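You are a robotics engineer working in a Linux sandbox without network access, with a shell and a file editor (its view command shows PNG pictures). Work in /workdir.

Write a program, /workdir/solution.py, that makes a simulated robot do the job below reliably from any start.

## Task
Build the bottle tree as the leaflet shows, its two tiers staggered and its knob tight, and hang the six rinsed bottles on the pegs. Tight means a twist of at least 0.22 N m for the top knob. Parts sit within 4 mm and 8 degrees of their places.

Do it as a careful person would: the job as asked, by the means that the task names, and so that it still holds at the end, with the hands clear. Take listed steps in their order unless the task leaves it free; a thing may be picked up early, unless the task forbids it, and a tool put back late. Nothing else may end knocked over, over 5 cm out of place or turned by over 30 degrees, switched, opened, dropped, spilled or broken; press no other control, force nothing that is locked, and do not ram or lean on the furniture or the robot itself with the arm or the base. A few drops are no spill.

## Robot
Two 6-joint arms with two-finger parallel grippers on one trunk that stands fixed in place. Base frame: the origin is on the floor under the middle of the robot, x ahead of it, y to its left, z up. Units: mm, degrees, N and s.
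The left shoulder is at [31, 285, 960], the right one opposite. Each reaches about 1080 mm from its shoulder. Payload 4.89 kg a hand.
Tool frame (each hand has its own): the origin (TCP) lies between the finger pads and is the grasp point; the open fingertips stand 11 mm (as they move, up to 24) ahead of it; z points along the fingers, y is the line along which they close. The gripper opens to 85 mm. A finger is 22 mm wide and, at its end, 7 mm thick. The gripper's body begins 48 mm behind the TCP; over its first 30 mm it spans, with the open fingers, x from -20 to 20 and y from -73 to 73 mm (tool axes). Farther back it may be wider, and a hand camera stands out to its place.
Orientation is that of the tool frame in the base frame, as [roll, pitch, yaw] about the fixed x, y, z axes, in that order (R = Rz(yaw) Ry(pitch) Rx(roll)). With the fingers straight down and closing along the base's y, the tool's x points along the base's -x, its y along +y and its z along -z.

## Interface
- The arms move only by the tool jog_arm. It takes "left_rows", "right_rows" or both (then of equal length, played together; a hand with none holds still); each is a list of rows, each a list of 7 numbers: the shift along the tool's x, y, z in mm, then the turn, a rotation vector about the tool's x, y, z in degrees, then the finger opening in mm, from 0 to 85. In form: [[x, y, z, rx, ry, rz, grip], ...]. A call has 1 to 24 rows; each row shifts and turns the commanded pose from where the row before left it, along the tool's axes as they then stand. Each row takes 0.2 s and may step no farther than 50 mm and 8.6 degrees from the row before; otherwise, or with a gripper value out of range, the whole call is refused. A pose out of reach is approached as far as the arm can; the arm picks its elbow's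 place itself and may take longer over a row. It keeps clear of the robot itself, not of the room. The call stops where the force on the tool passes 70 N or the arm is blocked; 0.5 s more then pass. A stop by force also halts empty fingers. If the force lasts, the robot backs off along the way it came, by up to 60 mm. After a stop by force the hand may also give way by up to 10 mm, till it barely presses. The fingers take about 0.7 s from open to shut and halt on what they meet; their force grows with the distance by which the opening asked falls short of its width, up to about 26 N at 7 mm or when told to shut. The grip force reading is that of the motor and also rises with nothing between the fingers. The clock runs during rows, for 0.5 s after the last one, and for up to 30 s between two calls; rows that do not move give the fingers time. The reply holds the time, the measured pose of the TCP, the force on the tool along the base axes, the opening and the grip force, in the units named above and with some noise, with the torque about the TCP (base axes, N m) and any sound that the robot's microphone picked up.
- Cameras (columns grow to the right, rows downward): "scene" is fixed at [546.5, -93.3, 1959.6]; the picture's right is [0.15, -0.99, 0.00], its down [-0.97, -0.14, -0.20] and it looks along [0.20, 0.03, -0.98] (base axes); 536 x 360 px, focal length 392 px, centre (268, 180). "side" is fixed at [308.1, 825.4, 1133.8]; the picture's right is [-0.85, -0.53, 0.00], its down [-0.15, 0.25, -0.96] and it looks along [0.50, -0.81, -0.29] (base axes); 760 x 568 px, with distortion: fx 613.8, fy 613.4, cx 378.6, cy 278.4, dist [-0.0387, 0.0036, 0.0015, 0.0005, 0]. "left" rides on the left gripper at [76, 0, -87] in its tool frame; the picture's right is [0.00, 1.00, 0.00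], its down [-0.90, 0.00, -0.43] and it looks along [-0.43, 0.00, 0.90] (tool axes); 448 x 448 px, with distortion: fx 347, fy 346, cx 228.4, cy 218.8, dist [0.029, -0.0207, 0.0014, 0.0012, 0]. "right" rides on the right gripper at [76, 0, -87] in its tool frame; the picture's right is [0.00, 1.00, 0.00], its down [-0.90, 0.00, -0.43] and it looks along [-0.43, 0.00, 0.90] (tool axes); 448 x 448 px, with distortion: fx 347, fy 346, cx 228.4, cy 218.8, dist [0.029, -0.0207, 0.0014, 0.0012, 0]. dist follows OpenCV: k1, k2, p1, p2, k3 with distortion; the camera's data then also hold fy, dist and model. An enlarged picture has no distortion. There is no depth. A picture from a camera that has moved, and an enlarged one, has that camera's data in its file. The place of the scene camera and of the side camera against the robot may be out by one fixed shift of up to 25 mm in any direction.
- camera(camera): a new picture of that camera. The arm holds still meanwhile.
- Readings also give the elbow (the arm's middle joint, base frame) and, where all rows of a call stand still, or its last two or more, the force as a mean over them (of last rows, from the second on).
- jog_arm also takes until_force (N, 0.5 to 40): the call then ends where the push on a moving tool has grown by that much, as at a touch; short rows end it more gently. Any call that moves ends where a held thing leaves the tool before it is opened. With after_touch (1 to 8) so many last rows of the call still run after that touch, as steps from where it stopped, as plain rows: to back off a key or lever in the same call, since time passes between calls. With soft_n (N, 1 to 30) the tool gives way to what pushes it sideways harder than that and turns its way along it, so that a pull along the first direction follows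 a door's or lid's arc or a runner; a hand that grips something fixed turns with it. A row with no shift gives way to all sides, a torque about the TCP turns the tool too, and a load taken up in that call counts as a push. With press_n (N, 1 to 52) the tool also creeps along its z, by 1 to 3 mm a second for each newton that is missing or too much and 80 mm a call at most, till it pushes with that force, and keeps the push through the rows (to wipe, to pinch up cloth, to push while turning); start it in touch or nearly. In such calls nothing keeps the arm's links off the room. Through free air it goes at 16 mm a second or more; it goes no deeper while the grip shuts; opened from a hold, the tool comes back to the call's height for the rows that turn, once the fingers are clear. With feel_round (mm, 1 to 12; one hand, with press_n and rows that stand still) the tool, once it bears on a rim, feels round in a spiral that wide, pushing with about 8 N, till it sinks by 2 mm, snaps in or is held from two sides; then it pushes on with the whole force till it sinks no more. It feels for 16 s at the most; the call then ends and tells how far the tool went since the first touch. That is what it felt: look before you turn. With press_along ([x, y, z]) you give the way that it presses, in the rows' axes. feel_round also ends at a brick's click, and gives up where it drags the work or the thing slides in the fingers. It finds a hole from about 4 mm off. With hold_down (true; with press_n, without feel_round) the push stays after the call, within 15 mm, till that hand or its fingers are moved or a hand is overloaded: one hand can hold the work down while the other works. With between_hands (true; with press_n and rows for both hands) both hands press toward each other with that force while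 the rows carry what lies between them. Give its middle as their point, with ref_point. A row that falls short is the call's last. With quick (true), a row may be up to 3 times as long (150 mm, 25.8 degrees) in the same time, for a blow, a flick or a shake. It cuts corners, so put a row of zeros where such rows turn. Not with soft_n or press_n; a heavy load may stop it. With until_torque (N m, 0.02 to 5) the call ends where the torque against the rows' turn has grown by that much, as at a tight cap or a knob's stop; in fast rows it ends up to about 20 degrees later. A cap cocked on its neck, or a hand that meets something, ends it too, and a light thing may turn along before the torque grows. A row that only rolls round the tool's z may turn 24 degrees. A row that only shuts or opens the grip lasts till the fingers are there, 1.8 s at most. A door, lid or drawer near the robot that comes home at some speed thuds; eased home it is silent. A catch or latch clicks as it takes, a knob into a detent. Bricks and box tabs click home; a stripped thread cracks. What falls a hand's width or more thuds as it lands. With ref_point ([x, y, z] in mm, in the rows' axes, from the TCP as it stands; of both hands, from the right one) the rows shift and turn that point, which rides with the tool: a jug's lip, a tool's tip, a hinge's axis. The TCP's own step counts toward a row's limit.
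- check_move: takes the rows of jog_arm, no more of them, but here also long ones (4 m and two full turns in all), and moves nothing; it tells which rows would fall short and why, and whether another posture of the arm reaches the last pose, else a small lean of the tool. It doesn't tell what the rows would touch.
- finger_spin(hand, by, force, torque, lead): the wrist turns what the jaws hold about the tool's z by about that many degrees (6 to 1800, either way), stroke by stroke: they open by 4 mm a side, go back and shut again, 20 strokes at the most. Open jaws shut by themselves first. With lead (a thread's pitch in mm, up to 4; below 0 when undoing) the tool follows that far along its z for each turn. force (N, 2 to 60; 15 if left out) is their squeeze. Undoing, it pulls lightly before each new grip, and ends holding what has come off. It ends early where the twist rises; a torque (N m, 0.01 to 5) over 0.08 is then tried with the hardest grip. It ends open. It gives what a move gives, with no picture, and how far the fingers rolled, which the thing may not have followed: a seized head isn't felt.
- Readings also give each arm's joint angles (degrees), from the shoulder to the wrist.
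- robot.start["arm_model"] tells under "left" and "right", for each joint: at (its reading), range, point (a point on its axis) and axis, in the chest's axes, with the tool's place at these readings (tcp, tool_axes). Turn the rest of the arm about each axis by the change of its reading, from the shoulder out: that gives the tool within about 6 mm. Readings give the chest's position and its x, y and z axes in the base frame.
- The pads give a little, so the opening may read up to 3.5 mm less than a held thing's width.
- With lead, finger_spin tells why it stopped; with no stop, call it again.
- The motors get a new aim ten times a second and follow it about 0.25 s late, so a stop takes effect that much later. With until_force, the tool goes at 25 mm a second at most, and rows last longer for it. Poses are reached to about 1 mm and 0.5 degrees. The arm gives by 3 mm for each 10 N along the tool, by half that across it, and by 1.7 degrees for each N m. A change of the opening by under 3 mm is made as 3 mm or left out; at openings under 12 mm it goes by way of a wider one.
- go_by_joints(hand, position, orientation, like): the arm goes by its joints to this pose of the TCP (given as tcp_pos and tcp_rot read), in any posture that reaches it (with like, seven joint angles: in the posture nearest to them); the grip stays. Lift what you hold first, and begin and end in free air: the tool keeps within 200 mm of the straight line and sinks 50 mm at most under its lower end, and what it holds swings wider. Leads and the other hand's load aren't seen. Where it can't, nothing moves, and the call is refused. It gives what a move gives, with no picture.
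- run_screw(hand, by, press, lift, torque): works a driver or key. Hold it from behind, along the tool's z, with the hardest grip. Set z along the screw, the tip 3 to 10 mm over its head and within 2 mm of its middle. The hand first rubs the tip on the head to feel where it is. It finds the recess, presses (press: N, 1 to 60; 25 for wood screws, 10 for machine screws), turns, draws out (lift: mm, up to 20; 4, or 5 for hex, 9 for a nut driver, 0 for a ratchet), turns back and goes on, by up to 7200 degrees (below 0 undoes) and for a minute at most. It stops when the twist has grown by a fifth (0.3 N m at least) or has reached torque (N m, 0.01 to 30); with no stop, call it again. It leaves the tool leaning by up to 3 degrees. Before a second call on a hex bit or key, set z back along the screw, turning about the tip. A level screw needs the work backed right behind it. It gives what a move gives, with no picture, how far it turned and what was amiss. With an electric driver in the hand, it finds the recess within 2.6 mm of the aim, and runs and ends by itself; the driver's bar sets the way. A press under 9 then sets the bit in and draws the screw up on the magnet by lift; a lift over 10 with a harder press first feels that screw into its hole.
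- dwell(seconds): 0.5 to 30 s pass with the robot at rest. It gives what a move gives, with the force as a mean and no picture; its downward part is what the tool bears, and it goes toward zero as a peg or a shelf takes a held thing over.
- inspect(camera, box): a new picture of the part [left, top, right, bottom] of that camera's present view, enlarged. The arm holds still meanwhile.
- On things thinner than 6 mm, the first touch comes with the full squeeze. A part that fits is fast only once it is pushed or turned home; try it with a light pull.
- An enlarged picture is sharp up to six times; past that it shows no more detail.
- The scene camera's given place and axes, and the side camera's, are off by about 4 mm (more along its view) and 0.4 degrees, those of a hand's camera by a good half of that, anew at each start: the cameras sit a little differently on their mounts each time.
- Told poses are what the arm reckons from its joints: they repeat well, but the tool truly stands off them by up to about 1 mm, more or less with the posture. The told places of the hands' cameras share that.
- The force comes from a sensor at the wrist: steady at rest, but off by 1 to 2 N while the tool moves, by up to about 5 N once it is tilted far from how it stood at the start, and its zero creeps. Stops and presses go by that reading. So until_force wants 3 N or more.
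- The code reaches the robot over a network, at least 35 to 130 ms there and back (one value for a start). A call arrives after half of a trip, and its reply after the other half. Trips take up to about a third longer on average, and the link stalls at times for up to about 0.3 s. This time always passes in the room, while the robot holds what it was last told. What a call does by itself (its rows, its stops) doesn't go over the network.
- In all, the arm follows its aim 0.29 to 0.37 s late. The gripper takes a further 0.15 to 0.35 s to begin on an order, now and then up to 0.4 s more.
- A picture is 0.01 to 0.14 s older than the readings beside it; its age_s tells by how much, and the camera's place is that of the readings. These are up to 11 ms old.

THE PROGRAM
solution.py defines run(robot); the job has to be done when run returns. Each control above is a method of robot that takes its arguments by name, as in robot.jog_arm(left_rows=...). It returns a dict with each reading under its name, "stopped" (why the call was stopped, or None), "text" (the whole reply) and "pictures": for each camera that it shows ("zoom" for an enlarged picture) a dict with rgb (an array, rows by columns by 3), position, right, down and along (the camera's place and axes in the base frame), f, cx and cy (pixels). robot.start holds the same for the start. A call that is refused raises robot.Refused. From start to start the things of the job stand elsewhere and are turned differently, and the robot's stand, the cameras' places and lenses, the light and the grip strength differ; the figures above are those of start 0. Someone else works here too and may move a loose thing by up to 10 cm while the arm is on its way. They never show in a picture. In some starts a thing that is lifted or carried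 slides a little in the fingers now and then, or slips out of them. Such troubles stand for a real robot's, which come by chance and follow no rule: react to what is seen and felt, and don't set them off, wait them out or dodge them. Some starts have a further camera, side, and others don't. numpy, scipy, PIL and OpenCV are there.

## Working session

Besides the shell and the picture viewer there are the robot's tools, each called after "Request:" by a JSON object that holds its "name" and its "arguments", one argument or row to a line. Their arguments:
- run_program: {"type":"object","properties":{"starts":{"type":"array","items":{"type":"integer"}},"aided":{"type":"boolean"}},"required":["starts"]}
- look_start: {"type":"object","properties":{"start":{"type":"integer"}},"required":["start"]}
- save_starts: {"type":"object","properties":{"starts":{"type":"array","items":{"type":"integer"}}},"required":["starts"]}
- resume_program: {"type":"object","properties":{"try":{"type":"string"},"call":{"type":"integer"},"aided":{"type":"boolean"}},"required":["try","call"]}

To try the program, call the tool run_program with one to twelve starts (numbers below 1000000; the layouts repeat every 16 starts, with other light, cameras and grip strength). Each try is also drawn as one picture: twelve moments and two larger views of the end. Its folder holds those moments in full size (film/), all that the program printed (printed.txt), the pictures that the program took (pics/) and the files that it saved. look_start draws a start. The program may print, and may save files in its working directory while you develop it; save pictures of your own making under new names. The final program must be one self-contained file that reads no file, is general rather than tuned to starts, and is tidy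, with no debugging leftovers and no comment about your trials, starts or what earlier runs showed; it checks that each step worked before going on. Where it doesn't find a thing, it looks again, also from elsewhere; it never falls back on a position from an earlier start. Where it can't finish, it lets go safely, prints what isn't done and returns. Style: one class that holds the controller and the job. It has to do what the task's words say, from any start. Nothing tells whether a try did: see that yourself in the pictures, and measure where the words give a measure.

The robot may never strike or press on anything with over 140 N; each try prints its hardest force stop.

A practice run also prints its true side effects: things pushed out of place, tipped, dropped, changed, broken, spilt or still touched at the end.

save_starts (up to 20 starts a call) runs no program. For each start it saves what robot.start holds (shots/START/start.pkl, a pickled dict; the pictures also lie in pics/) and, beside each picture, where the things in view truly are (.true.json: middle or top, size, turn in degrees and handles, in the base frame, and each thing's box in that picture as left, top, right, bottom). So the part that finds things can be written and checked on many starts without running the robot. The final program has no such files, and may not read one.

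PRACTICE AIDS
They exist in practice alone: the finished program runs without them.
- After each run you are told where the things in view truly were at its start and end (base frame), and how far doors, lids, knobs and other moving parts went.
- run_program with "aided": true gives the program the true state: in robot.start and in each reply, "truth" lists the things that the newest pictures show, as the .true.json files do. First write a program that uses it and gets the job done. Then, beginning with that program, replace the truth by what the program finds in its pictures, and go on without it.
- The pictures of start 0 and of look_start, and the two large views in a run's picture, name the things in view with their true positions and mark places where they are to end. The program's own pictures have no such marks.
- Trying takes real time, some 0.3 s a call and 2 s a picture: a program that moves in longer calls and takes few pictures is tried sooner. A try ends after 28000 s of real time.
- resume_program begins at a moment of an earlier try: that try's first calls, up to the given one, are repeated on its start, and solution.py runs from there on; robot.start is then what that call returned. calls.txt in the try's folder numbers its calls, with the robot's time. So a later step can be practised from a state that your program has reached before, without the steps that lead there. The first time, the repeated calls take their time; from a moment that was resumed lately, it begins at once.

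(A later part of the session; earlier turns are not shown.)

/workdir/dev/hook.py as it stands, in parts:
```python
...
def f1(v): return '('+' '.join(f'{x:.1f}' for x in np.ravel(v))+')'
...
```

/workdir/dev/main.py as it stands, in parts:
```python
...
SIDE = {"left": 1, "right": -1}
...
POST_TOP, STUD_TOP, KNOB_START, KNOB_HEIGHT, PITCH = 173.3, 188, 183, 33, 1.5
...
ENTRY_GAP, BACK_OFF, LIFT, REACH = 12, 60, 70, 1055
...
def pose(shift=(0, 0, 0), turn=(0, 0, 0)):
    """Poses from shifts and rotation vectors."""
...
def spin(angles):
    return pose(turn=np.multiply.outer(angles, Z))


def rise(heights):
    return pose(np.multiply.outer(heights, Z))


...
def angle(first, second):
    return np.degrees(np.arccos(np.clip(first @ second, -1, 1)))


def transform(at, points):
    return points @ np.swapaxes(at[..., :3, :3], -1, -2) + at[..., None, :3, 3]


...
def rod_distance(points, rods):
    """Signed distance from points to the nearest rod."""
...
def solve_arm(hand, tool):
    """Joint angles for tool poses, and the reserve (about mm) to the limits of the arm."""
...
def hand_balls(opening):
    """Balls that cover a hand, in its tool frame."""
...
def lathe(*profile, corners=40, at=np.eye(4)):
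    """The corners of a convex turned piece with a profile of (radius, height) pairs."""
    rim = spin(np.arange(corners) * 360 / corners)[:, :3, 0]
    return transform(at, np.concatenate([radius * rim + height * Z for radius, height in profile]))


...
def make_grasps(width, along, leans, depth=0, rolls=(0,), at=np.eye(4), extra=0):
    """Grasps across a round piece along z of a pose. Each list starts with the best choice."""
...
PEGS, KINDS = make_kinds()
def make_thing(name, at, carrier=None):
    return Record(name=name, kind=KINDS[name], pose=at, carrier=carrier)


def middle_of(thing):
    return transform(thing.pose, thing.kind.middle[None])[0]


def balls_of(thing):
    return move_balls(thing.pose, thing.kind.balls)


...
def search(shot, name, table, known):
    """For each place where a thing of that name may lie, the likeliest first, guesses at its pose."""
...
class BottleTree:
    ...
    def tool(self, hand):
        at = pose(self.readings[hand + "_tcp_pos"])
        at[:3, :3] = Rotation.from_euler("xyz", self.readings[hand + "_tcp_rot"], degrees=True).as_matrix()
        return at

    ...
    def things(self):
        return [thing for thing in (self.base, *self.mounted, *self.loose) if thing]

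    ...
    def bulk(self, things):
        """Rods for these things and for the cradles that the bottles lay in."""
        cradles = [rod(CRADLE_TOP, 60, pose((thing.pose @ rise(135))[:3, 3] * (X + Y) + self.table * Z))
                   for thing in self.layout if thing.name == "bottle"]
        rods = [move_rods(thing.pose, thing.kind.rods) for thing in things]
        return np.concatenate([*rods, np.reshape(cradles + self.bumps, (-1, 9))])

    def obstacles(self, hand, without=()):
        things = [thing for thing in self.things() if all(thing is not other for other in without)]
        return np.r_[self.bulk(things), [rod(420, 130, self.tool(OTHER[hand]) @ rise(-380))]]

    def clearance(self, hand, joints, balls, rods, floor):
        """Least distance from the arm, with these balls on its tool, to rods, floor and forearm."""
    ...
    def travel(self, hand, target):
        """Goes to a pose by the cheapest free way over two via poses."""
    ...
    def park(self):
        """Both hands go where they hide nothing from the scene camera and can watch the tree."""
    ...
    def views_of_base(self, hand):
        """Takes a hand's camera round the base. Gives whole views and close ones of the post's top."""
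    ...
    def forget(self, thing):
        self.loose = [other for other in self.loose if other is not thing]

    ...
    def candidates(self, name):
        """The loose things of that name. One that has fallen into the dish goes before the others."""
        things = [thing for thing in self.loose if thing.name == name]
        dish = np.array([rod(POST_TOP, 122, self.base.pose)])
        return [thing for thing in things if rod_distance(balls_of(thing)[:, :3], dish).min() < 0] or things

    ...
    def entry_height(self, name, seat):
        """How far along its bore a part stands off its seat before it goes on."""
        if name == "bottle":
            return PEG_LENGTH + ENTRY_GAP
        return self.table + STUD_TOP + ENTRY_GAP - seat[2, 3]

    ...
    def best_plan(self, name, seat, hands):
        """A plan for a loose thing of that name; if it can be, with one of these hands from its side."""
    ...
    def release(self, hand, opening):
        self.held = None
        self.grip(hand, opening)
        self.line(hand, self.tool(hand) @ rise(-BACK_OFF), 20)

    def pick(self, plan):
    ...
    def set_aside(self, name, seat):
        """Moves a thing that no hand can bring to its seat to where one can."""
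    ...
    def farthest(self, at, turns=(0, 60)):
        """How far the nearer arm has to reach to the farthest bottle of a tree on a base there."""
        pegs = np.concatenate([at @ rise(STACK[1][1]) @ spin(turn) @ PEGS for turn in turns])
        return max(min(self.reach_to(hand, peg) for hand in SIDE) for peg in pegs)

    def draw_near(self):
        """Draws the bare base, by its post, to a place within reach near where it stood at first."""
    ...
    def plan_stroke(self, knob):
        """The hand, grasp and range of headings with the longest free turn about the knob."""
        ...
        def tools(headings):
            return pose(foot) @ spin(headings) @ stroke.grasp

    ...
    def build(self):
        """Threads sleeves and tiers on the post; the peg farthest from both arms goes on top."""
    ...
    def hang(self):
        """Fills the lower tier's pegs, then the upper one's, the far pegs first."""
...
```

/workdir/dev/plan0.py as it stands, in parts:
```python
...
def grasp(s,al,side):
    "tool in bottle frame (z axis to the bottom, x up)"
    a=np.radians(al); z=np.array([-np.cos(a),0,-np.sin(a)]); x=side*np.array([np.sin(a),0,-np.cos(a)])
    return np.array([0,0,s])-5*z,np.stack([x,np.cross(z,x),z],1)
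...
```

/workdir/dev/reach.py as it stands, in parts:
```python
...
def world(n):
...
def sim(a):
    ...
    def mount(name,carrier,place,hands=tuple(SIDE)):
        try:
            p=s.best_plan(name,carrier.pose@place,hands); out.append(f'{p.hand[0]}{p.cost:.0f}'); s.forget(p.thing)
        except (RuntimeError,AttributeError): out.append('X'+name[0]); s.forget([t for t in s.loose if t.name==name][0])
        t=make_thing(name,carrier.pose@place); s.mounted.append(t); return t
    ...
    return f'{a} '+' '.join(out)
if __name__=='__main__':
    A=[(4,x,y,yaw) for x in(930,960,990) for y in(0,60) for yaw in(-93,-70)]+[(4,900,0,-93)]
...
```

Request:
{"name": "run_program", "arguments": {
  "starts": [60,61,62,63,64,65,66,67,68,69],
  "aided": true
}}

```text
start 60: the program ran to its end; ended at 724 s after 492 calls; force stops 0; side effects: none; picture: runs/023_start60/film.png
truly, at the start (base frame, mm): bottle tree base middle [881.0, 55.0, 834.0], turned -99.0 degrees; spacer sleeve middle [666.0, 181.0, 760.0], turned -92.0 degrees; peg tier middle [1024.0, 370.0, 789.0], turned 38.0 degrees; small wine bottle middle [784.0, 456.0, 773.0], turned -96.0 degrees; small wine bottle middle [774.0, 369.0, 773.0], turned -96.0 degrees; small wine bottle middle [765.0, 281.0, 773.0], turned -96.0 degrees; spacer sleeve middle [669.0, -66.0, 760.0], turned 153.0 degrees; peg tier middle [951.0, -204.0, 789.0], turned -178.0 degrees; small wine bottle middle [726.0, -195.0, 773.0], turned -86.0 degrees; small wine bottle middle [732.0, -283.0, 773.0], turned -86.0 degrees; small wine bottle middle [738.0, -371.0, 773.0], turned -86.0 degrees; top knob middle [648.0, 33.0, 756.0], turned 173.0 degrees; bottle cradle middle [694.0, -288.0, 746.0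], turned -86.0 degrees; bottle cradle middle [736.0, 370.0, 746.0], turned -96.0 degrees
truly, at the end (base frame, mm): bottle tree base middle [880.0, 55.0, 834.0], turned -100.0 degrees; spacer sleeve middle [879.0, 55.0, 858.0], turned -104.0 degrees; peg tier middle [903.0, 63.0, 927.0], turned 20.0 degrees; small wine bottle middle [795.0, 126.0, 985.0], turned -139.0 degrees; small wine bottle middle [985.0, 94.0, 985.0], turned 104.0 degrees; small wine bottle middle [900.0, 165.0, 909.0], turned 162.0 degrees; spacer sleeve middle [880.0, 55.0, 782.0], turned 173.0 degrees; peg tier middle [858.0, 47.0, 851.0], turned -160.0 degrees; small wine bottle middle [775.0, 18.0, 909.0], turned -92.0 degrees; small wine bottle middle [965.0, -15.0, 910.0], turned 126.0 degrees; small wine bottle middle [862.0, -55.0, 985.0], turned 26.0 degrees; top knob middle [880.0, 55.0, 930.0], turned 159.0 degrees; bottle cradle middle [694.0, -288.0, 746.0], turned -86.0 degrees
TIP GRASPS
The sleeve is on.
The tier is on.
The sleeve is on.
The tier is on.
The knob is tight.
Bottle 1 hangs.
Bottle 2 hangs.
Bottle 3 hangs.
Bottle 4 hangs.
Bottle 5 hangs.
Bottle 6 hangs.
The bottle tree is built and holds the six bottles.
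real 1683 cpu 33

start 61: the program ran to its end; ended at 682 s after 452 calls; force stops 0; side effects: none; picture: runs/023_start61/film.png
truly, at the start (base frame, mm): bottle tree base middle [820.0, 45.0, 834.0], turned -85.0 degrees; spacer sleeve middle [641.0, 48.0, 760.0], turned -176.0 degrees; peg tier middle [975.0, 381.0, 789.0], turned -3.0 degrees; small wine bottle middle [739.0, 467.0, 773.0], turned -84.0 degrees; small wine bottle middle [748.0, 380.0, 773.0], turned -84.0 degrees; small wine bottle middle [756.0, 292.0, 773.0], turned -84.0 degrees; spacer sleeve middle [642.0, -71.0, 760.0], turned 0.0 degrees; peg tier middle [935.0, -244.0, 789.0], turned -90.0 degrees; small wine bottle middle [732.0, -200.0, 773.0], turned -92.0 degrees; small wine bottle middle [729.0, -288.0, 773.0], turned -92.0 degrees; small wine bottle middle [726.0, -376.0, 773.0], turned -92.0 degrees; top knob middle [1016.0, 91.0, 756.0], turned 64.0 degrees; bottle cradle middle [710.0, 374.0, 746.0], turned -84.0 degrees; bottle cradle middle [691.0, -289.0, 746.0], turned -92.0 degrees
truly, at the end (base frame, mm): bottle tree base middle [820.0, 45.0, 834.0], turned -85.0 degrees; spacer sleeve middle [819.0, 44.0, 782.0], turned 176.0 degrees; peg tier middle [822.0, 22.0, 851.0], turned -85.0 degrees; small wine bottle middle [811.0, 156.0, 985.0], turned 159.0 degrees; small wine bottle middle [912.0, 109.0, 909.0], turned 116.0 degrees; small wine bottle middle [719.0, 94.0, 909.0], turned -109.0 degrees; spacer sleeve middle [819.0, 45.0, 858.0], turned 4.0 degrees; peg tier middle [841.0, 34.0, 927.0], turned -25.0 degrees; small wine bottle middle [727.0, -18.0, 985.0], turned -80.0 degrees; small wine bottle middle [920.0, -3.0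, 985.0], turned 80.0 degrees; small wine bottle middle [829.0, -66.0, 909.0], turned 66.0 degrees; top knob middle [820.0, 45.0, 930.0], turned 98.0 degrees; bottle cradle middle [691.0, -288.0, 746.0], turned -92.0 degrees; bottle cradle middle [710.0, 374.0, 746.0], turned -84.0 degrees
The sleeve is on.
The tier is on.
The sleeve is on.
The tier is on.
The knob is tight.
Bottle 1 hangs.
Bottle 2 hangs.
Bottle 3 hangs.
Bottle 4 hangs.
Bottle 5 hangs.
Bottle 6 hangs.
The bottle tree is built and holds the six bottles.
real 1549 cpu 33

start 62: the program ran to its end; ended at 792 s after 549 calls; force stops 0; side effects: none; picture: runs/023_start62/film.png
truly, at the start (base frame, mm): bottle tree base middle [862.0, 2.0, 834.0], turned -87.0 degrees; spacer sleeve middle [655.0, 140.0, 760.0], turned -172.0 degrees; peg tier middle [1035.0, 294.0, 789.0], turned -43.0 degrees; small wine bottle middle [763.0, 440.0, 773.0], turned -88.0 degrees; small wine bottle middle [766.0, 352.0, 773.0], turned -88.0 degrees; small wine bottle middle [769.0, 264.0, 773.0], turned -88.0 degrees; spacer sleeve middle [671.0, -131.0, 760.0], turned -99.0 degrees; peg tier middle [948.0, -264.0, 789.0], turned -95.0 degrees; small wine bottle middle [735.0, -210.0, 773.0], turned -86.0 degrees; small wine bottle middle [742.0, -298.0, 773.0], turned -86.0 degrees; small wine bottle middle [749.0, -385.0, 773.0], turned -86.0 degrees; top knob middle [686.0, -65.0, 756.0], turned -134.0 degrees; bottle cradle middle [728.0, 349.0, 746.0], turned -88.0 degrees; bottle cradle middle [704.0, -303.0, 746.0], turned -86.0 degrees
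truly, at the end (base frame, mm): bottle tree base middle [862.0, 1.0, 834.0], turned -87.0 degrees; spacer sleeve middle [862.0, 1.0, 782.0], turned 177.0 degrees; peg tier middle [864.0, -22.0, 851.0], turned -87.0 degrees; small wine bottle middle [857.0, 113.0, 985.0], turned 155.0 degrees; small wine bottle middle [956.0, 62.0, 909.0], turned 58.0 degrees; small wine bottle middle [763.0, 52.0, 909.0], turned -81.0 degrees; spacer sleeve middle [862.0, 1.0, 858.0], turned -121.0 degrees; peg tier middle [883.0, -9.0, 927.0], turned -27.0 degrees; small wine bottle middle [961.0, -50.0, 985.0], turned 91.0 degrees; small wine bottle middle [768.0, -58.0, 985.0], turned -95.0 degrees; small wine bottle middle [869.0, -110.0, 909.0], turned 76.0 degrees; top knob middle [862.0, 1.0, 930.0], turned -116.0 degrees; bottle cradle middle [704.0, -302.0, 746.0], turned -86.0 degrees; bottle cradle middle [728.0, 350.0, 746.0], turned -88.0 degrees
The sleeve is on.
The tier is on.
sleeve: the sleeve is no longer where it was
The sleeve is on.
The tier is on.
The knob is tight.
Bottle 1 hangs.
Bottle 2 hangs.
Bottle 3 hangs.
Bottle 4 hangs.
Bottle 5 hangs.
Bottle 6 hangs.
The bottle tree is built and holds the six bottles.
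real 1933 cpu 37

start 63: the program ran to its end; ended at 722 s after 486 calls; force stops 0; side effects: none; picture: runs/023_start63/film.png
truly, at the start (base frame, mm): bottle tree base middle [879.0, -50.0, 834.0], turned -92.0 degrees; spacer sleeve middle [671.0, -10.0, 760.0], turned 56.0 degrees; peg tier middle [999.0, 253.0, 789.0], turned 116.0 degrees; small wine bottle middle [728.0, 324.0, 773.0], turned -88.0 degrees; small wine bottle middle [731.0, 236.0, 773.0], turned -88.0 degrees; small wine bottle middle [734.0, 148.0, 773.0], turned -88.0 degrees; spacer sleeve middle [695.0, -123.0, 760.0], turned -90.0 degrees; peg tier middle [969.0, -351.0, 789.0], turned -12.0 degrees; small wine bottle middle [728.0, -269.0, 773.0], turned -90.0 degrees; small wine bottle middle [727.0, -357.0, 773.0], turned -90.0 degrees; small wine bottle middle [727.0, -445.0, 773.0], turned -90.0 degrees; top knob middle [697.0, -191.0, 756.0], turned -177.0 degrees; bottle cradle middle [693.0, 232.0, 746.0], turned -88.0 degrees; bottle cradle middle [689.0, -359.0, 746.0], turned -90.0 degrees
truly, at the end (base frame, mm): bottle tree base middle [879.0, -51.0, 834.0], turned -92.0 degrees; spacer sleeve middle [878.0, -51.0, 782.0], turned 67.0 degrees; peg tier middle [859.0, -37.0, 927.0], turned 148.0 degrees; small wine bottle middle [883.0, 61.0, 909.0], turned 120.0 degrees; small wine bottle middle [978.0, 2.0, 985.0], turned 92.0 degrees; small wine bottle middle [785.0, 9.0, 985.0], turned -72.0 degrees; spacer sleeve middle [878.0, -50.0, 858.0], turned -93.0 degrees; peg tier middle [899.0, -63.0, 851.0], turned -32.0 degrees; small wine bottle middle [780.0, -102.0, 909.0], turned -88.0 degrees; small wine bottle middle [973.0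, -110.0, 909.0], turned 74.0 degrees; small wine bottle middle [875.0, -161.0, 985.0], turned 27.0 degrees; top knob middle [879.0, -51.0, 930.0], turned 124.0 degrees; bottle cradle middle [689.0, -359.0, 746.0], turned -90.0 degrees; bottle cradle middle [693.0, 233.0, 746.0], turned -88.0 degrees
The sleeve is on.
The tier is on.
The sleeve is on.
The tier is on.
The knob is tight.
Bottle 1 hangs.
Bottle 2 hangs.
Bottle 3 hangs.
Bottle 4 hangs.
Bottle 5 hangs.
Bottle 6 hangs.
The bottle tree is built and holds the six bottles.
real 1658 cpu 33

start 64: the program ran to its end; ended at 684 s after 479 calls; force stops 0; side effects: none; picture: runs/023_start64/film.png
truly, at the start (base frame, mm): bottle tree base middle [888.0, -59.0, 834.0], turned -86.0 degrees; spacer sleeve middle [680.0, 115.0, 760.0], turned -6.0 degrees; peg tier middle [1047.0, 222.0, 789.0], turned -99.0 degrees; small wine bottle middle [787.0, 395.0, 773.0], turned -89.0 degrees; small wine bottle middle [789.0, 307.0, 773.0], turned -89.0 degrees; small wine bottle middle [790.0, 219.0, 773.0], turned -89.0 degrees; spacer sleeve middle [662.0, -176.0, 760.0], turned 74.0 degrees; peg tier middle [973.0, -342.0, 789.0], turned -97.0 degrees; small wine bottle middle [749.0, -261.0, 773.0], turned -93.0 degrees; small wine bottle middle [744.0, -349.0, 773.0], turned -93.0 degrees; small wine bottle middle [740.0, -437.0, 773.0], turned -93.0 degrees; top knob middle [687.0, -55.0, 756.0], turned -125.0 degrees; bottle cradle middle [706.0, -349.0, 746.0], turned -93.0 degrees; bottle cradle middle [751.0, 304.0, 746.0], turned -89.0 degrees
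truly, at the end (base frame, mm): bottle tree base middle [888.0, -60.0, 834.0], turned -86.0 degrees; spacer sleeve middle [888.0, -60.0, 782.0], turned -18.0 degrees; peg tier middle [890.0, -83.0, 927.0], turned -86.0 degrees; small wine bottle middle [788.0, -12.0, 985.0], turned -66.0 degrees; small wine bottle middle [880.0, 52.0, 909.0], turned 126.0 degrees; small wine bottle middle [981.0, 3.0, 985.0], turned 105.0 degrees; spacer sleeve middle [888.0, -60.0, 858.0], turned 79.0 degrees; peg tier middle [909.0, -70.0, 851.0], turned -26.0 degrees; small wine bottle middle [796.0, -122.0, 909.0], turned -28.0 degrees; small wine bottle middle [988.0, -108.0, 909.0], turned 81.0 degrees; small wine bottle middle [898.0, -170.0, 985.0], turned 35.0 degrees; top knob middle [888.0, -60.0, 930.0], turned -167.0 degrees; bottle cradle middle [706.0, -349.0, 746.0], turned -93.0 degrees
The sleeve is on.
The tier is on.
The sleeve is on.
The tier is on.
The knob is tight.
Bottle 1 hangs.
Bottle 2 hangs.
Bottle 3 hangs.
Bottle 4 hangs.
Bottle 5 hangs.
Bottle 6 hangs.
The bottle tree is built and holds the six bottles.
real 1699 cpu 32

start 65: the program ran to its end; ended at 689 s after 485 calls; force stops 0; side effects: none; picture: runs/023_start65/film.png
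truly, at the start (base frame, mm): bottle tree base middle [880.0, -64.0, 834.0], turned -83.0 degrees; spacer sleeve middle [667.0, 99.0, 760.0], turned -128.0 degrees; peg tier middle [1067.0, 205.0, 789.0], turned 97.0 degrees; small wine bottle middle [739.0, 371.0, 773.0], turned -84.0 degrees; small wine bottle middle [748.0, 283.0, 773.0], turned -84.0 degrees; small wine bottle middle [756.0, 196.0, 773.0], turned -84.0 degrees; spacer sleeve middle [661.0, -125.0, 760.0], turned 110.0 degrees; peg tier middle [949.0, -353.0, 789.0], turned -93.0 degrees; small wine bottle middle [753.0, -260.0, 773.0], turned -90.0 degrees; small wine bottle middle [753.0, -348.0, 773.0], turned -90.0 degrees; small wine bottle middle [753.0, -436.0, 773.0], turned -90.0 degrees; top knob middle [652.0, -39.0, 756.0], turned 10.0 degrees; bottle cradle middle [710.0, 277.0, 746.0], turned -84.0 degrees; bottle cradle middle [715.0, -350.0, 746.0], turned -90.0 degrees
truly, at the end (base frame, mm): bottle tree base middle [880.0, -63.0, 834.0], turned -83.0 degrees; spacer sleeve middle [880.0, -62.0, 858.0], turned -179.0 degrees; peg tier middle [899.0, -48.0, 927.0], turned 38.0 degrees; small wine bottle middle [866.0, 48.0, 909.0], turned 112.0 degrees; small wine bottle middle [969.0, 5.0, 985.0], turned 105.0 degrees; small wine bottle middle [777.0, -20.0, 985.0], turned -58.0 degrees; spacer sleeve middle [880.0, -62.0, 782.0], turned 116.0 degrees; peg tier middle [901.0, -72.0, 851.0], turned -24.0 degrees; small wine bottle middle [790.0, -129.0, 909.0], turned -39.0 degrees; small wine bottle middle [982.0, -107.0, 909.0], turned 82.0 degrees; small wine bottle middle [895.0, -173.0, 985.0], turned 47.0 degrees; top knob middle [880.0, -63.0, 930.0], turned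 -14.0 degrees; bottle cradle middle [710.0, 277.0, 746.0], turned -84.0 degrees; bottle cradle middle [715.0, -349.0, 746.0], turned -90.0 degrees
The sleeve is on.
The tier is on.
The sleeve is on.
The tier is on.
The knob is tight.
Bottle 1 hangs.
Bottle 2 hangs.
Bottle 3 hangs.
Bottle 4 hangs.
Bottle 5 hangs.
Bottle 6 hangs.
The bottle tree is built and holds the six bottles.
real 1626 cpu 33

start 66: the program ran to its end; ended at 714 s after 462 calls; force stops 0; side effects: none; picture: runs/023_start66/film.png
truly, at the start (base frame, mm): bottle tree base middle [866.0, -70.0, 834.0], turned -93.0 degrees; spacer sleeve middle [666.0, 73.0, 760.0], turned -60.0 degrees; peg tier middle [1010.0, 249.0, 789.0], turned 63.0 degrees; small wine bottle middle [748.0, 368.0, 773.0], turned -95.0 degrees; small wine bottle middle [741.0, 280.0, 773.0], turned -95.0 degrees; small wine bottle middle [733.0, 193.0, 773.0], turned -95.0 degrees; spacer sleeve middle [677.0, -112.0, 760.0], turned -118.0 degrees; peg tier middle [961.0, -366.0, 789.0], turned -108.0 degrees; small wine bottle middle [741.0, -278.0, 773.0], turned -93.0 degrees; small wine bottle middle [736.0, -366.0, 773.0], turned -93.0 degrees; small wine bottle middle [731.0, -454.0, 773.0], turned -93.0 degrees; top knob middle [684.0, -28.0, 756.0], turned -131.0 degrees; bottle cradle middle [698.0, -366.0, 746.0], turned -93.0 degrees; bottle cradle middle [703.0, 281.0, 746.0], turned -95.0 degrees
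truly, at the end (base frame, mm): bottle tree base middle [866.0, -70.0, 834.0], turned -93.0 degrees; spacer sleeve middle [865.0, -70.0, 782.0], turned -79.0 degrees; peg tier middle [887.0, -60.0, 927.0], turned 26.0 degrees; small wine bottle middle [773.0, -8.0, 985.0], turned -72.0 degrees; small wine bottle middle [873.0, 41.0, 909.0], turned 111.0 degrees; small wine bottle middle [966.0, -22.0, 985.0], turned 95.0 degrees; spacer sleeve middle [865.0, -70.0, 858.0], turned -109.0 degrees; peg tier middle [885.0, -83.0, 851.0], turned -33.0 degrees; small wine bottle middle [766.0, -120.0, 909.0], turned -74.0 degrees; small wine bottle middle [959.0, -131.0, 909.0], turned 70.0 degrees; small wine bottle middle [858.0, -182.0, 985.0], turned 28.0 degrees; top knob middle [866.0, -70.0, 930.0], turned -126.0 degrees; bottle cradle middle [703.0, 283.0, 746.0], turned -95.0 degrees; bottle cradle middle [698.0, -366.0, 746.0], turned -93.0 degrees
TIP GRASPS
The sleeve is on.
The tier is on.
The sleeve is on.
The tier is on.
The knob is tight.
Bottle 1 hangs.
Bottle 2 hangs.
Bottle 3 hangs.
Bottle 4 hangs.
Bottle 5 hangs.
Bottle 6 hangs.
The bottle tree is built and holds the six bottles.
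real 1739 cpu 32

start 67: the program ran to its end; ended at 778 s after 514 calls; force stops 0; side effects: none; picture: runs/023_start67/film.png
truly, at the start (base frame, mm): bottle tree base middle [874.0, -5.0, 834.0], turned -85.0 degrees; spacer sleeve middle [697.0, 107.0, 760.0], turned 13.0 degrees; peg tier middle [1005.0, 264.0, 789.0], turned 51.0 degrees; small wine bottle middle [735.0, 391.0, 773.0], turned -87.0 degrees; small wine bottle middle [741.0, 303.0, 773.0], turned -87.0 degrees; small wine bottle middle [746.0, 216.0, 773.0], turned -87.0 degrees; spacer sleeve middle [663.0, -73.0, 760.0], turned -52.0 degrees; peg tier middle [956.0, -320.0, 789.0], turned -84.0 degrees; small wine bottle middle [734.0, -205.0, 773.0], turned -90.0 degrees; small wine bottle middle [733.0, -293.0, 773.0], turned -90.0 degrees; small wine bottle middle [732.0, -381.0, 773.0], turned -90.0 degrees; top knob middle [685.0, 25.0, 756.0], turned -121.0 degrees; bottle cradle middle [695.0, -295.0, 746.0], turned -90.0 degrees; bottle cradle middle [703.0, 299.0, 746.0], turned -87.0 degrees
truly, at the end (base frame, mm): bottle tree base middle [894.0, -77.0, 834.0], turned -86.0 degrees; spacer sleeve middle [893.0, -77.0, 858.0], turned 1.0 degrees; peg tier middle [914.0, -63.0, 927.0], turned 34.0 degrees; small wine bottle middle [885.0, 35.0, 909.0], turned 103.0 degrees; small wine bottle middle [987.0, -14.0, 985.0], turned 98.0 degrees; small wine bottle middle [794.0, -27.0, 985.0], turned -64.0 degrees; spacer sleeve middle [894.0, -76.0, 782.0], turned -48.0 degrees; peg tier middle [915.0, -87.0, 851.0], turned -26.0 degrees; small wine bottle middle [802.0, -139.0, 909.0], turned -29.0 degrees; small wine bottle middle [994.0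, -125.0, 909.0], turned 79.0 degrees; small wine bottle middle [902.0, -188.0, 985.0], turned 41.0 degrees; top knob middle [894.0, -77.0, 930.0], turned -162.0 degrees; bottle cradle middle [695.0, -295.0, 746.0], turned -90.0 degrees; bottle cradle middle [703.0, 299.0, 746.0], turned -87.0 degrees
The views of the base disagree, so it is measured again.
The sleeve is on.
The tier is on.
The sleeve is on.
The tier is on.
The knob is tight.
Bottle 1 hangs.
Bottle 2 hangs.
Bottle 3 hangs.
Bottle 4 hangs.
Bottle 5 hangs.
Bottle 6 hangs.
The bottle tree is built and holds the six bottles.
real 1761 cpu 36

start 68: the program ran to its end; ended at 786 s after 518 calls; force stops 0; side effects: none; picture: runs/023_start68/film.png
truly, at the start (base frame, mm): bottle tree base middle [881.0, 15.0, 834.0], turned -85.0 degrees; spacer sleeve middle [666.0, 83.0, 760.0], turned -11.0 degrees; peg tier middle [1010.0, 305.0, 789.0], turned 103.0 degrees; small wine bottle middle [751.0, 397.0, 773.0], turned -94.0 degrees; small wine bottle middle [744.0, 310.0, 773.0], turned -94.0 degrees; small wine bottle middle [737.0, 222.0, 773.0], turned -94.0 degrees; spacer sleeve middle [654.0, -118.0, 760.0], turned -93.0 degrees; peg tier middle [946.0, -307.0, 789.0], turned -87.0 degrees; small wine bottle middle [741.0, -239.0, 773.0], turned -89.0 degrees; small wine bottle middle [742.0, -327.0, 773.0], turned -89.0 degrees; small wine bottle middle [742.0, -415.0, 773.0], turned -89.0 degrees; top knob middle [668.0, 8.0, 756.0], turned -132.0 degrees; bottle cradle middle [704.0, -330.0, 746.0], turned -89.0 degrees; bottle cradle middle [706.0, 310.0, 746.0], turned -94.0 degrees
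truly, at the end (base frame, mm): bottle tree base middle [880.0, 15.0, 834.0], turned -86.0 degrees; spacer sleeve middle [880.0, 15.0, 858.0], turned -19.0 degrees; peg tier middle [879.0, 38.0, 927.0], turned 95.0 degrees; small wine bottle middle [872.0, 126.0, 985.0], turned 161.0 degrees; small wine bottle middle [972.0, 78.0, 909.0], turned 71.0 degrees; small wine bottle middle [779.0, 62.0, 909.0], turned -80.0 degrees; spacer sleeve middle [880.0, 15.0, 782.0], turned -93.0 degrees; peg tier middle [882.0, -8.0, 851.0], turned -86.0 degrees; small wine bottle middle [981.0, -33.0, 985.0], turned 89.0 degrees; small wine bottle middle [889.0, -96.0, 909.0], turned 82.0 degrees; small wine bottle middle [789.0, -49.0, 985.0], turned 87.0 degrees; top knob middle [880.0, 15.0, 930.0], turned 171.0 degrees; bottle cradle middle [704.0, -330.0, 746.0], turned -89.0 degrees; bottle cradle middle [706.0, 311.0, 746.0], turned -94.0 degrees
The sleeve is on.
tier: the tier is no longer where it was
The tier is on.
The sleeve is on.
The tier is on.
The knob is tight.
Bottle 1 hangs.
Bottle 2 hangs.
Bottle 3 hangs.
Bottle 4 hangs.
Bottle 5 hangs.
Bottle 6 hangs.
The bottle tree is built and holds the six bottles.
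real 1900 cpu 35

start 69: the program ran to its end; ended at 701 s after 489 calls; force stops 0; side effects: none; picture: runs/023_start69/film.png
truly, at the start (base frame, mm): bottle tree base middle [865.0, 1.0, 834.0], turned -93.0 degrees; spacer sleeve middle [669.0, 101.0, 760.0], turned -81.0 degrees; peg tier middle [968.0, 269.0, 789.0], turned -91.0 degrees; small wine bottle middle [735.0, 396.0, 773.0], turned -92.0 degrees; small wine bottle middle [732.0, 308.0, 773.0], turned -92.0 degrees; small wine bottle middle [730.0, 220.0, 773.0], turned -92.0 degrees; spacer sleeve middle [683.0, -73.0, 760.0], turned 25.0 degrees; peg tier middle [982.0, -275.0, 789.0], turned -70.0 degrees; small wine bottle middle [746.0, -243.0, 773.0], turned -94.0 degrees; small wine bottle middle [740.0, -331.0, 773.0], turned -94.0 degrees; small wine bottle middle [733.0, -418.0, 773.0], turned -94.0 degrees; top knob middle [665.0, 4.0, 756.0], turned -52.0 degrees; bottle cradle middle [694.0, 307.0, 746.0], turned -92.0 degrees; bottle cradle middle [701.0, -330.0, 746.0], turned -94.0 degrees
truly, at the end (base frame, mm): bottle tree base middle [865.0, 1.0, 834.0], turned -93.0 degrees; spacer sleeve middle [864.0, 1.0, 782.0], turned -97.0 degrees; peg tier middle [863.0, -22.0, 927.0], turned -93.0 degrees; small wine bottle middle [870.0, 113.0, 909.0], turned 117.0 degrees; small wine bottle middle [772.0, 63.0, 985.0], turned -70.0 degrees; small wine bottle middle [964.0, 51.0, 985.0], turned 107.0 degrees; spacer sleeve middle [864.0, 1.0, 858.0], turned 34.0 degrees; peg tier middle [884.0, -11.0, 851.0], turned -33.0 degrees; small wine bottle middle [765.0, -50.0, 909.0], turned -86.0 degrees; small wine bottle middle [959.0, -58.0,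 909.0], turned 134.0 degrees; small wine bottle middle [858.0, -110.0, 985.0], turned 32.0 degrees; top knob middle [865.0, 1.0, 930.0], turned -43.0 degrees; bottle cradle middle [694.0, 307.0, 746.0], turned -92.0 degrees; bottle cradle middle [702.0, -329.0, 746.0], turned -94.0 degrees
The sleeve is on.
The tier is on.
The sleeve is on.
The tier is on.
The knob is tight.
Bottle 1 hangs.
Bottle 2 hangs.
Bottle 3 hangs.
Bottle 4 hangs.
Bottle 5 hangs.
Bottle 6 hangs.
The bottle tree is built and holds the six bottles.
real 1601 cpu 34
```

```bash
cd /workdir && cp dev/main.py solution.py
cd runs && python3 - <<'E'
import glob,re,numpy as np
for d in sorted(glob.glob('023*/moves.txt')):
    idle=None; F=[]; T=[]; K=[]; stops=0
    for l in open(d):
        if '<tighten' in l:
            f=np.array(re.search(r'F \((.*?)\)',l).group(1).split(),float); g=float(re.search(r' g ([\d.]+)',l).group(1)); m=eval(re.search(r'M (\[.*?\])',l).group(1))[2]
            k=re.search(r"'knob', ([-\d.]+)",l); stops+='stopped' in l
            if g>48:
                idle=f; mi=m
            elif 'twist<' in l: F.append(np.linalg.norm((f-idle)[:2])); T.append(f"{m-mi:.2f}@{k.group(1)[:-2] if k else '?'}")
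            if k: kk=k.group(1)
    print(d.split('/')[0][4:],len(F),stops,np.round(sorted(F)[::-1][:3],1),' '.join(T[-7:]),'end',kk)
E
```

```text
start60 22 0 [6.8 6.1 5.4] 0.19@-179 0.13@177 0.21@173 -0.02@169 0.38@166 0.05@162 0.66@159 end 159.0
start61 15 1 [4.7 3.1 2.6] 0.00@-153 0.00@17 0.05@-173 0.13@107 0.15@103 0.39@99 0.45@98 end 98.0
start62 38 0 [4.8 4.4 4.4] 0.26@-99 0.18@-102 0.20@-106 0.19@-108 0.34@-111 0.45@-114 0.42@-116 end -116.0
start63 20 0 [6.9 5.8 5.7] 0.00@47 0.03@-88 0.21@138 0.21@134 0.29@130 0.36@126 0.39@124 end 124.0
start64 16 1 [8.  7.4 6.5] 0.02@-160 0.00@56 0.08@-89 0.09@126 0.01@-19 0.42@-164 0.53@-167 end -167.0
start65 16 1 [7.2 5.5 5.4] -0.04@-8 -0.05@-153 -0.09@62 -0.04@-82 -0.07@133 0.36@-11 0.57@-14 end -14.0
start66 18 1 [3.8 3.3 2.5] -0.03@-114 0.23@-116 0.19@-116 0.15@-118 0.22@-121 0.36@-123 0.39@-126 end -126.0
start67 21 1 [4.7 4.5 4.5] -0.06@-84 0.21@-154 0.13@-154 0.14@-156 0.29@-159 0.37@-162 0.39@-162 end -162.0
start68 29 1 [5.6 5.2 5. ] 0.10@81 0.06@-39 0.11@-159 0.25@-178 0.16@178 0.45@175 0.45@171 end 171.0
start69 19 1 [5.3 5.2 4.7] -0.05@18 0.02@-117 -0.01@108 0.10@-26 0.31@-37 0.45@-40 0.55@-43 end -43.0
```

```bash
cd /workdir/dev && export OMP_NUM_THREADS=1; export PYTHONPATH=.:$PYTHONPATH; cat > t_syn.py <<'E'
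"offline: whole job planned kinematically on jittered layouts"
from reach import *
import main,time
def jitter(seed):
    rng=np.random.default_rng(seed)
    for _ in range(500):
        s=world(int(rng.integers(16))); sh=np.array([*rng.uniform(-1,1,2)*(15,40),0])
        def move(ts,r,a):
            c=np.mean([middle_of(t) for t in ts],0)*(X+Y); d=pose(c+sh+np.array([*rng.uniform(-r,r,2),0]))@spin(rng.uniform(-a,a))@pose(-c)
            for t in ts: t.pose=d@t.pose
        move([s.base],20,180); B=[t for t in s.loose if t.name=='bottle']
        for side in(1,-1): move([t for t in B if middle_of(t)[1]*side>0],20,8)
        for t in s.loose:
            if t.name!='bottle': move([t],30,180)
        s.layout=[]; ok=True
        for t in s.loose:
            b=balls_of(t); o=[x for x in s.things() if x is not t and not(x.name==t.name=='bottle')]
            ok&=(rod_distance(b[:,:3],s.bulk(o))-b[:,3]).min()>18 and middle_of(t)[0]>640
        if ok: s.layout=[make_thing(t.name,t.pose) for t in s.loose]; s.base_home=s.base.pose[:3,3]; return s
def one(seed):
    s=jitter(seed); out=[]; main.print=lambda *a:None; b0=s.base.pose.copy()
    def put(h,at): s.readings[h+'_tcp_pos']=at[:3,3]; s.readings[h+'_tcp_rot']=Rotation.from_matrix(at[:3,:3]).as_euler('xyz',degrees=True)
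    def follow(h,path,**o):
        if s.drag: s.base.pose=path[-1]@inv(path[0])@s.base.pose; s.drag=False
        put(h,path[-1]); s.readings['stopped']=None; return True
    s.drag=False; s.follow=follow; s.check_hold=lambda:0; s.holds=lambda *a:True; s.calibrate=lambda:(s.park(),out.append('DRAWN'))
    def seize(p):
        p.thing.pose=p.thing.pose@p.take_turn; s.opening[p.hand]=p.thing.kind.opening; g=p.thing.pose@inv(p.hold)
        s.travel(p.hand,g@rise(-BACK_OFF)); put(p.hand,g); p.origin=p.thing.pose; s.opening[p.hand]=p.width-8; s.drag=p.thing is s.base
    s.seize=seize
    def mount(name,carrier,place,hands=tuple(SIDE)):
        try:
            s.park(); s.draw_near(); seat=carrier.pose@place; p=s.best_plan(name,seat,hands)
            if not p:
                s.set_aside(name,seat); s.loose[-1].pose=rise(8)@s.loose[-1].pose; out.append('ASIDE'); s.park(); p=s.best_plan(name,seat,hands)
            s.pick(p); s.travel(p.hand,seat@p.put_turn@rise(s.entry_height(name,seat))@inv(p.hold)); put(p.hand,seat@p.put_turn@inv(p.hold)); s.release(p.hand,p.width+14)
            out.append(f'{p.hand[0]}{p.cost:.0f}')
        except (RuntimeError,AttributeError) as e:
            out.append(f'X[{name}:{e}]'); s.held=None; c=s.candidates(name)
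            if len(c)+sum(t.name==name for t in s.mounted)>=KINDS[name].count: s.forget(c[0])
        t=make_thing(name,carrier.pose@place,carrier); s.mounted.append(t); return t
    s.mount=mount
    try:
        for h in SIDE: s.take=lambda *a:0; w,c=s.views_of_base(h); out.append(f'v{len(c)}')
        s.build(); k=mount('knob',s.base,rise(KNOB_START)); s.park()
        st=s.plan_stroke(k); out.append(f'[{st.sweep}]'); s.opening[st.hand]=54; s.travel(st.hand,pose(k.pose[:3,3])@spin(st.start)@st.grasp@rise(-30))
        k.pose=s.base.pose@rise(174); s.hang(); s.park()
    except RuntimeError as e: out.append(f'XX {e}')
    return f'{seed} {f1(b0[:2,3])} {np.degrees(np.arctan2(b0[1,0],b0[0,0]))%60:.0f} '+' '.join(out)
if __name__=='__main__':
    with mp.Pool(2) as p:
        for r in p.imap(one,range(int(sys.argv[1]),int(sys.argv[2]))): print(r,flush=True)
E
timeout 570 python3 t_syn.py 0 80 > /tmp/syn.txt 2>&1; wc -l /tmp/syn.txt; grep -c DRAWN /tmp/syn.txt; grep "X\|ASIDE\|Error" /tmp/syn.txt; head -5 /tmp/syn.txt
```

```text
54 /tmp/syn.txt
15
15 (915.6 -88.8) 43 v3 v3 r31 r6 r31 l4 r15 [130] X[bottle:no hand can bring a bottle to its place] l13 r15 l28 r11 r13
0 (886.4 16.4) 48 v3 v3 DRAWN l31 r6 r31 l7 r16 [160] l15 r14 l14 r27 l14 r14
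1 (904.5 -70.0) 57 v3 v3 DRAWN l31 r5 l32 l10 r15 [150] l15 r14 l19 r47 l13 r14
2 (871.0 -28.3) 53 v3 v3 l31 r6 l30 l8 r15 [130] l17 r14 l15 r36 l13 r14
3 (876.4 62.9) 57 v3 v3 l31 l5 r30 r7 r14 [155] l15 r15 r14 l53 l13 r14
4 (884.6 -16.6) 57 v3 v3 DRAWN l32 r6 r31 l7 r16 [145] l16 r14 l14 r41 l14 r14
```

```bash
cd /workdir/dev && export OMP_NUM_THREADS=1; export PYTHONPATH=.:$PYTHONPATH; cat > /tmp/r.py <<'E'
from t_syn import *
for seed in map(int,sys.argv[1:]):
    s=jitter(seed); st=s.base.pose; print(seed,f1(st[:3,3]),s.farthest(st),[s.farthest(st,[t]) for t in (0,60)])
    print([(t.name[0],f1(middle_of(t)[:2])) for t in s.loose if t.name!='bottle'])
    rim, rods = lathe((125, 10), (125, 28)), s.bulk(s.loose)
    for y in range(-30,31,10):
        print(y,' '.join(f"{s.farthest(pose((x,y,0))@st):.0f}/{rod_distance(transform(pose((x,y,0))@st,rim),rods).min():.0f}" for x in range(-60,1,10)))
E
python3 /tmp/r.py 15; (timeout 3000 python3 t_syn.py 80 330 > /tmp/syn2.txt 2>&1 &)
```

```text
15 (915.6 -88.8 740.0) 1054.4374648009932 [np.float64(1054.39428685008), np.float64(1054.4374648009932)]
[('s', '(680.0 45.5)'), ('t', '(1025.4 254.7)'), ('s', '(724.1 -217.2)'), ('t', '(954.0 -345.8)'), ('k', '(727.1 -63.0)')]
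-30 1007/-4 1017/6 1026/15 1035/24 1044/33 1053/42 1062/45
-20 1007/-7 1016/1 1025/10 1035/20 1044/30 1053/40 1062/50
-10 1003/-10 1012/-1 1021/9 1031/19 1040/28 1049/38 1058/47
0 999/-10 1008/-3 1017/6 1027/16 1036/26 1045/35 1054/45
10 1000/-10 1009/-5 1019/5 1028/15 1038/25 1048/35 1057/45
20 1003/-10 1012/-4 1022/5 1031/15 1041/24 1050/34 1060/44
30 1006/-10 1015/-6 1025/4 1034/14 1044/24 1053/34 1063/44
```

```bash
while pgrep -f t_syn.py >/dev/null; do sleep 20; done; wc -l /tmp/syn2.txt; grep -c DRAWN /tmp/syn2.txt; grep "X\|ASIDE\|Error" /tmp/syn2.txt
```

```text
Still running in the background as job /tmp/bash_jobs.1000/955340786617 (pid 7435).
```

```bash
kill -- -$(cat /tmp/bash_jobs.1000/955340786617/pid); sleep 560; wc -l /tmp/syn2.txt; grep -c DRAWN /tmp/syn2.txt; grep "X\|ASIDE\|Error" /tmp/syn2.txt
```

```text
180 /tmp/syn2.txt
60
82 (930.8 -85.2) 19 v3 v3 r31 r5 r33 l5 r15 [110] r28 l13 l14 X[bottle:no hand can bring a bottle to its place] r12 r12
122 (841.5 22.0) 43 v4 v3 l31 l6 r31 r5 X[knob:no hand can bring a knob to its place] [190] l14 r14 l14 r19 l12 r15
126 (913.4 -34.8) 12 v3 v3 l31 r4 r31 l5 l15 [120] r21 l14 r15 X[bottle:no hand can bring a bottle to its place] r13 l14
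142 (901.7 -20.6) 9 v3 v3 l32 r4 l33 l5 l15 [110] r19 l14 r19 X[bottle:no hand can bring a bottle to its place] r13 l13
```

```bash
cd /workdir/dev && export OMP_NUM_THREADS=1; export PYTHONPATH=.:$PYTHONPATH; python3 /tmp/r.py 82 126 142; python3 /tmp/r.py 122 | head -2; cat > /tmp/r2.py <<'E'
from t_syn import *
import re
print([round(world(n).farthest(world(n).base.pose)) for n in range(16)])
R=[]
for l in open('/tmp/syn2.txt'):
    if 'DRAWN' in l or 'X' in l: continue
    s=jitter(int(l.split()[0])); R.append((round(s.farthest(s.base.pose)),max(int(x) for x in re.findall(r' [lr](\d+)',l.split(']')[-1]))))
print(sorted(R)[-50:])
E
python3 /tmp/r2.py
```

```text
82 (930.8 -85.2 740.0) 1100.1682735853128 [np.float64(1022.4694026639007), np.float64(1100.1682735853128)]
[('s', '(737.4 27.2)'), ('t', '(1038.1 243.8)'), ('s', '(730.9 -216.1)'), ('t', '(943.1 -357.8)'), ('k', '(736.5 -98.2)')]
-30 1033/-7 1043/3 1052/12 1062/21 1071/31 1080/41 1090/51
-20 1037/-10 1046/-0 1056/10 1065/20 1074/30 1084/39 1093/49
-10 1041/-8 1050/1 1059/10 1069/20 1078/30 1087/40 1097/50
0 1044/-9 1054/0 1063/10 1072/20 1081/30 1091/40 1100/50
10 1048/-7 1057/2 1067/11 1076/21 1085/31 1094/41 1104/51
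20 1052/-6 1061/4 1070/14 1080/24 1089/33 1098/43 1107/52
30 1056/-4 1065/6 1074/15 1083/25 1093/35 1102/45 1111/55
126 (913.4 -34.8 740.0) 1100.3342592453303 [np.float64(1100.3342592453303), np.float64(1000.1100466380575)]
[('s', '(655.5 47.1)'), ('t', '(1015.9 224.8)'), ('s', '(665.7 -140.2)'), ('t', '(985.7 -294.5)'), ('k', '(668.8 -27.5)')]
-30 1033/43 1043/53 1052/63 1061/73 1071/76 1080/73 1089/68
-20 1037/42 1047/52 1056/62 1065/72 1074/82 1084/81 1093/77
-10 1041/41 1050/51 1060/61 1069/70 1078/80 1087/89 1097/85
0 1045/40 1054/50 1063/60 1073/70 1082/80 1091/90 1100/93
10 1041/41 1050/50 1060/60 1069/70 1078/80 1087/90 1097/92
20 1037/40 1047/50 1056/60 1065/70 1074/79 1084/80 1093/83
30 1034/41 1043/51 1052/61 1061/67 1071/69 1080/71 1089/73
142 (901.7 -20.6 740.0) 1089.1280067992204 [np.float64(1089.1280067992204), np.float64(984.3593427674735)]
[('s', '(718.5 151.9)'), ('t', '(1036.3 289.1)'), ('s', '(674.4 -133.2)'), ('t', '(969.8 -289.5)'), ('k', '(721.3 -35.6)')]
-30 1026/-10 1035/-10 1045/-4 1054/6 1063/16 1072/26 1082/36
-20 1030/-10 1039/-10 1048/-2 1058/7 1067/17 1076/27 1085/37
-10 1034/-10 1043/-10 1052/-4 1062/6 1071/16 1080/26 1089/36
0 1034/-10 1043/-10 1052/-2 1061/7 1071/17 1080/26 1089/36
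10 1030/-10 1039/-10 1048/-2 1058/8 1067/18 1076/28 1085/38
20 1026/-10 1035/-8 1045/0 1054/10 1063/19 1072/29 1082/39
30 1022/-10 1032/-6 1041/4 1050/14 1059/23 1069/32 1078/41
122 (841.5 22.0 740.0) 1020.7092645280471 [np.float64(946.9664548817921), np.float64(1020.7092645280471)]
[('s', '(643.5 -17.5)'), ('t', '(990.8 335.2)'), ('s', '(648.3 -128.8)'), ('t', '(921.3 -239.3)'), ('k', '(1000.7 67.6)')]
[1041, 1028, 1041, 1025, 1039, 1014, 1069, 1038, 1063, 1021, 1015, 1045, 1024, 993, 1012, 1043]
[(1041, 24), (1041, 26), (1041, 31), (1041, 36), (1041, 39), (1041, 44), (1041, 64), (1042, 24), (1042, 25), (1042, 25), (1042, 27), (1042, 27), (1042, 28), (1042, 46), (1042, 51), (1043, 23), (1043, 24), (1043, 48), (1043, 70), (1044, 22), (1044, 27), (1044, 32), (1044, 37), (1044, 44), (1045, 24), (1045, 26), (1045, 37), (1045, 60), (1046, 28), (1047, 26), (1047, 29), (1047, 34), (1048, 26), (1048, 41), (1049, 41), (1049, 46), (1049, 48), (1050, 24), (1050, 25), (1050, 27), (1050, 69), (1051, 27), (1051, 51), (1052, 25), (1052, 32), (1052, 56), (1054, 29), (1054, 42), (1055, 25), (1077, 47)]
```

```bash
cd /workdir/dev && export OMP_NUM_THREADS=1; export PYTHONPATH=.:$PYTHONPATH; wc -l /tmp/syn2.txt; grep "X\|ASIDE\|Error" /tmp/syn2.txt | tail -n +5; cat > /tmp/r3.py <<'E'
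from t_syn import *
import main
def built(s):
    main.print=lambda *a:None
    def mount(name,carrier,place,hands=0):
        s.forget(s.candidates(name)[0]); t=make_thing(name,carrier.pose@place,carrier); s.mounted.append(t); return t
    s.mount=mount; s.build(); return s
s=built(jitter(122)); k=s.candidates('knob')[0]; kind=k.kind
for h in SIDE:
    take=k.pose@kind.turns@kind.grasps.tools[:,None]; rods=s.obstacles(h)
    j,res=solve_arm(h,take); j2,res2=solve_arm(h,take@rise(-60))
    c=np.minimum(s.clearance(h,j,hand_balls(58),rods,740),s.clearance(h,j2,hand_balls(58),rods,740)); ok=np.minimum(res,res2)>0
    print(h,ok.sum(),np.sort(c[ok])[::-1][:8].round(0), np.sort(np.minimum(res,res2)[c>1])[::-1][:8].round(0))
# map of feasibility round the tree
s=built(world(13)); k=s.candidates('knob')[0]; b=s.base.pose[:3,3]; print(b)
for x in range(1080,880,-25):
    row=''
    for y in range(220,-130,-25):
        k.pose=pose((x,y,740))
        row+=' ' if norm(k.pose[:2,3]-b[:2])<150 else '.' if s.best_plan('knob',s.base.pose@rise(KNOB_START),tuple(SIDE)) else 'X'
    print(x,row)
E
python3 /tmp/r3.py
```

```text
208 /tmp/syn2.txt
262 (915.5 -12.8) 57 v3 v3 r31 r6 r30 l9 r15 [100] l16 r16 l14 X[bottle:no hand can bring a bottle to its place] r11 r14
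left 81 [-2. -2. -2. -2. -2. -2. -3. -3.] []
right 12 [-31. -31. -33. -33. -42. -42. -52. -52.] []
[820.  45. 740.]
1080 .....XXXXXXXXX
1055 .......XXX....
1030 ........X.....
1005 ..............
980 .....XXXX.....
955 ....X     X...
930 ...         ..
905 ...         ..
```

```bash
cd /workdir/dev && export OMP_NUM_THREADS=1; export PYTHONPATH=.:$PYTHONPATH; pkill -f "t_syn.py 80"; cat > /tmp/r4.py <<'E'
from t_syn import *
import main
exec(open('/tmp/r3.py').read().split('s=built(jit')[0].split('import main\n')[1])
def mk(gr):
    t,g,w,c=map(np.array,zip(*gr)); return Record(tools=t,grips=g,widths=w,costs=c)
old=make_grasps(40,(26,),(30,20,40,50))
V={'rich':old+make_grasps(40,(22,),range(0,91,10),depth=-9,extra=60),'rich2':old+make_grasps(40,(22,),(35,45,55,65,75),depth=-7,extra=60)}
def one(v):
    KINDS['knob'].grasps=mk(V[v]); out=v+'\n'
    s=built(world(13)); k=s.candidates('knob')[0]; b=s.base.pose[:3,3]
    for x in range(1105,930,-25):
        row=''
        for y in range(220,-130,-25):
            k.pose=pose((x,y,740))
            if norm(k.pose[:2,3]-b[:2])<150: row+='   '; continue
            p=s.best_plan('knob',s.base.pose@rise(KNOB_START),tuple(SIDE))
            row+=f'{angle(inv(p.hold)[:3,2],-Z):3.0f}' if p else '  X'
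        out+=f'{x:5} {row}\n'
    return out
if __name__=='__main__':
    with mp.Pool(2) as p:
        for r in p.map(one,V): print(r)
E
python3 /tmp/r4.py; python3 /tmp/r.py 262
```

```text
rich
 1105  50 50 50  X  X  X  X  X  X  X  X  X  X  X
 1080  50 50 50 50 50 50  X  X  X  X  X  X  X  X
 1055  40 40 40 50 50 50 50  X  X  X 50 50 50 40
 1030  40 40 40 40 40 50 50 50 50 50 50 40 40 40
 1005  40 40 40 40 40 50 50 50 50 50 40 40 40 40
  980  40 40 40 40 40  X  X  X  X 30 40 40 40 40
  955  40 40 40 30  X                 X 30 30 30

rich2
 1105  45  X  X  X  X  X  X  X  X  X  X  X  X  X
 1080  50 50 50 50 50  X  X  X  X  X  X  X  X  X
 1055  40 40 40 50 50 50 50  X  X  X  X 50 50 40
 1030  40 40 40 40 40 50 50 50  X 50 50 40 40 40
 1005  40 40 40 40 40 50 50 50 50 50 40 40 40 40
  980  40 40 40 40 40  X  X  X  X 30 40 40 40 40
  955  40 40 40 30  X                 X 30 30 30

262 (915.5 -12.8 740.0) 1097.3220000025567 [np.float64(1097.3220000025567), np.float64(991.4198985073119)]
[('s', '(706.9 115.6)'), ('t', '(1049.6 277.8)'), ('s', '(742.6 -158.8)'), ('t', '(939.2 -274.8)'), ('k', '(693.4 -36.9)')]
-30 1031/17 1040/24 1049/32 1059/40 1068/47 1077/55 1087/63
-20 1034/17 1043/27 1053/37 1062/46 1071/54 1081/61 1090/69
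-10 1038/19 1047/29 1056/39 1066/49 1075/58 1084/68 1094/75
0 1042/19 1051/29 1060/39 1069/49 1079/59 1088/69 1097/79
10 1046/21 1055/31 1064/40 1073/50 1082/60 1092/70 1101/80
20 1049/24 1059/33 1068/43 1077/53 1086/62 1095/72 1105/82
30 1047/26 1056/35 1065/45 1075/55 1084/65 1093/74 1102/84
```

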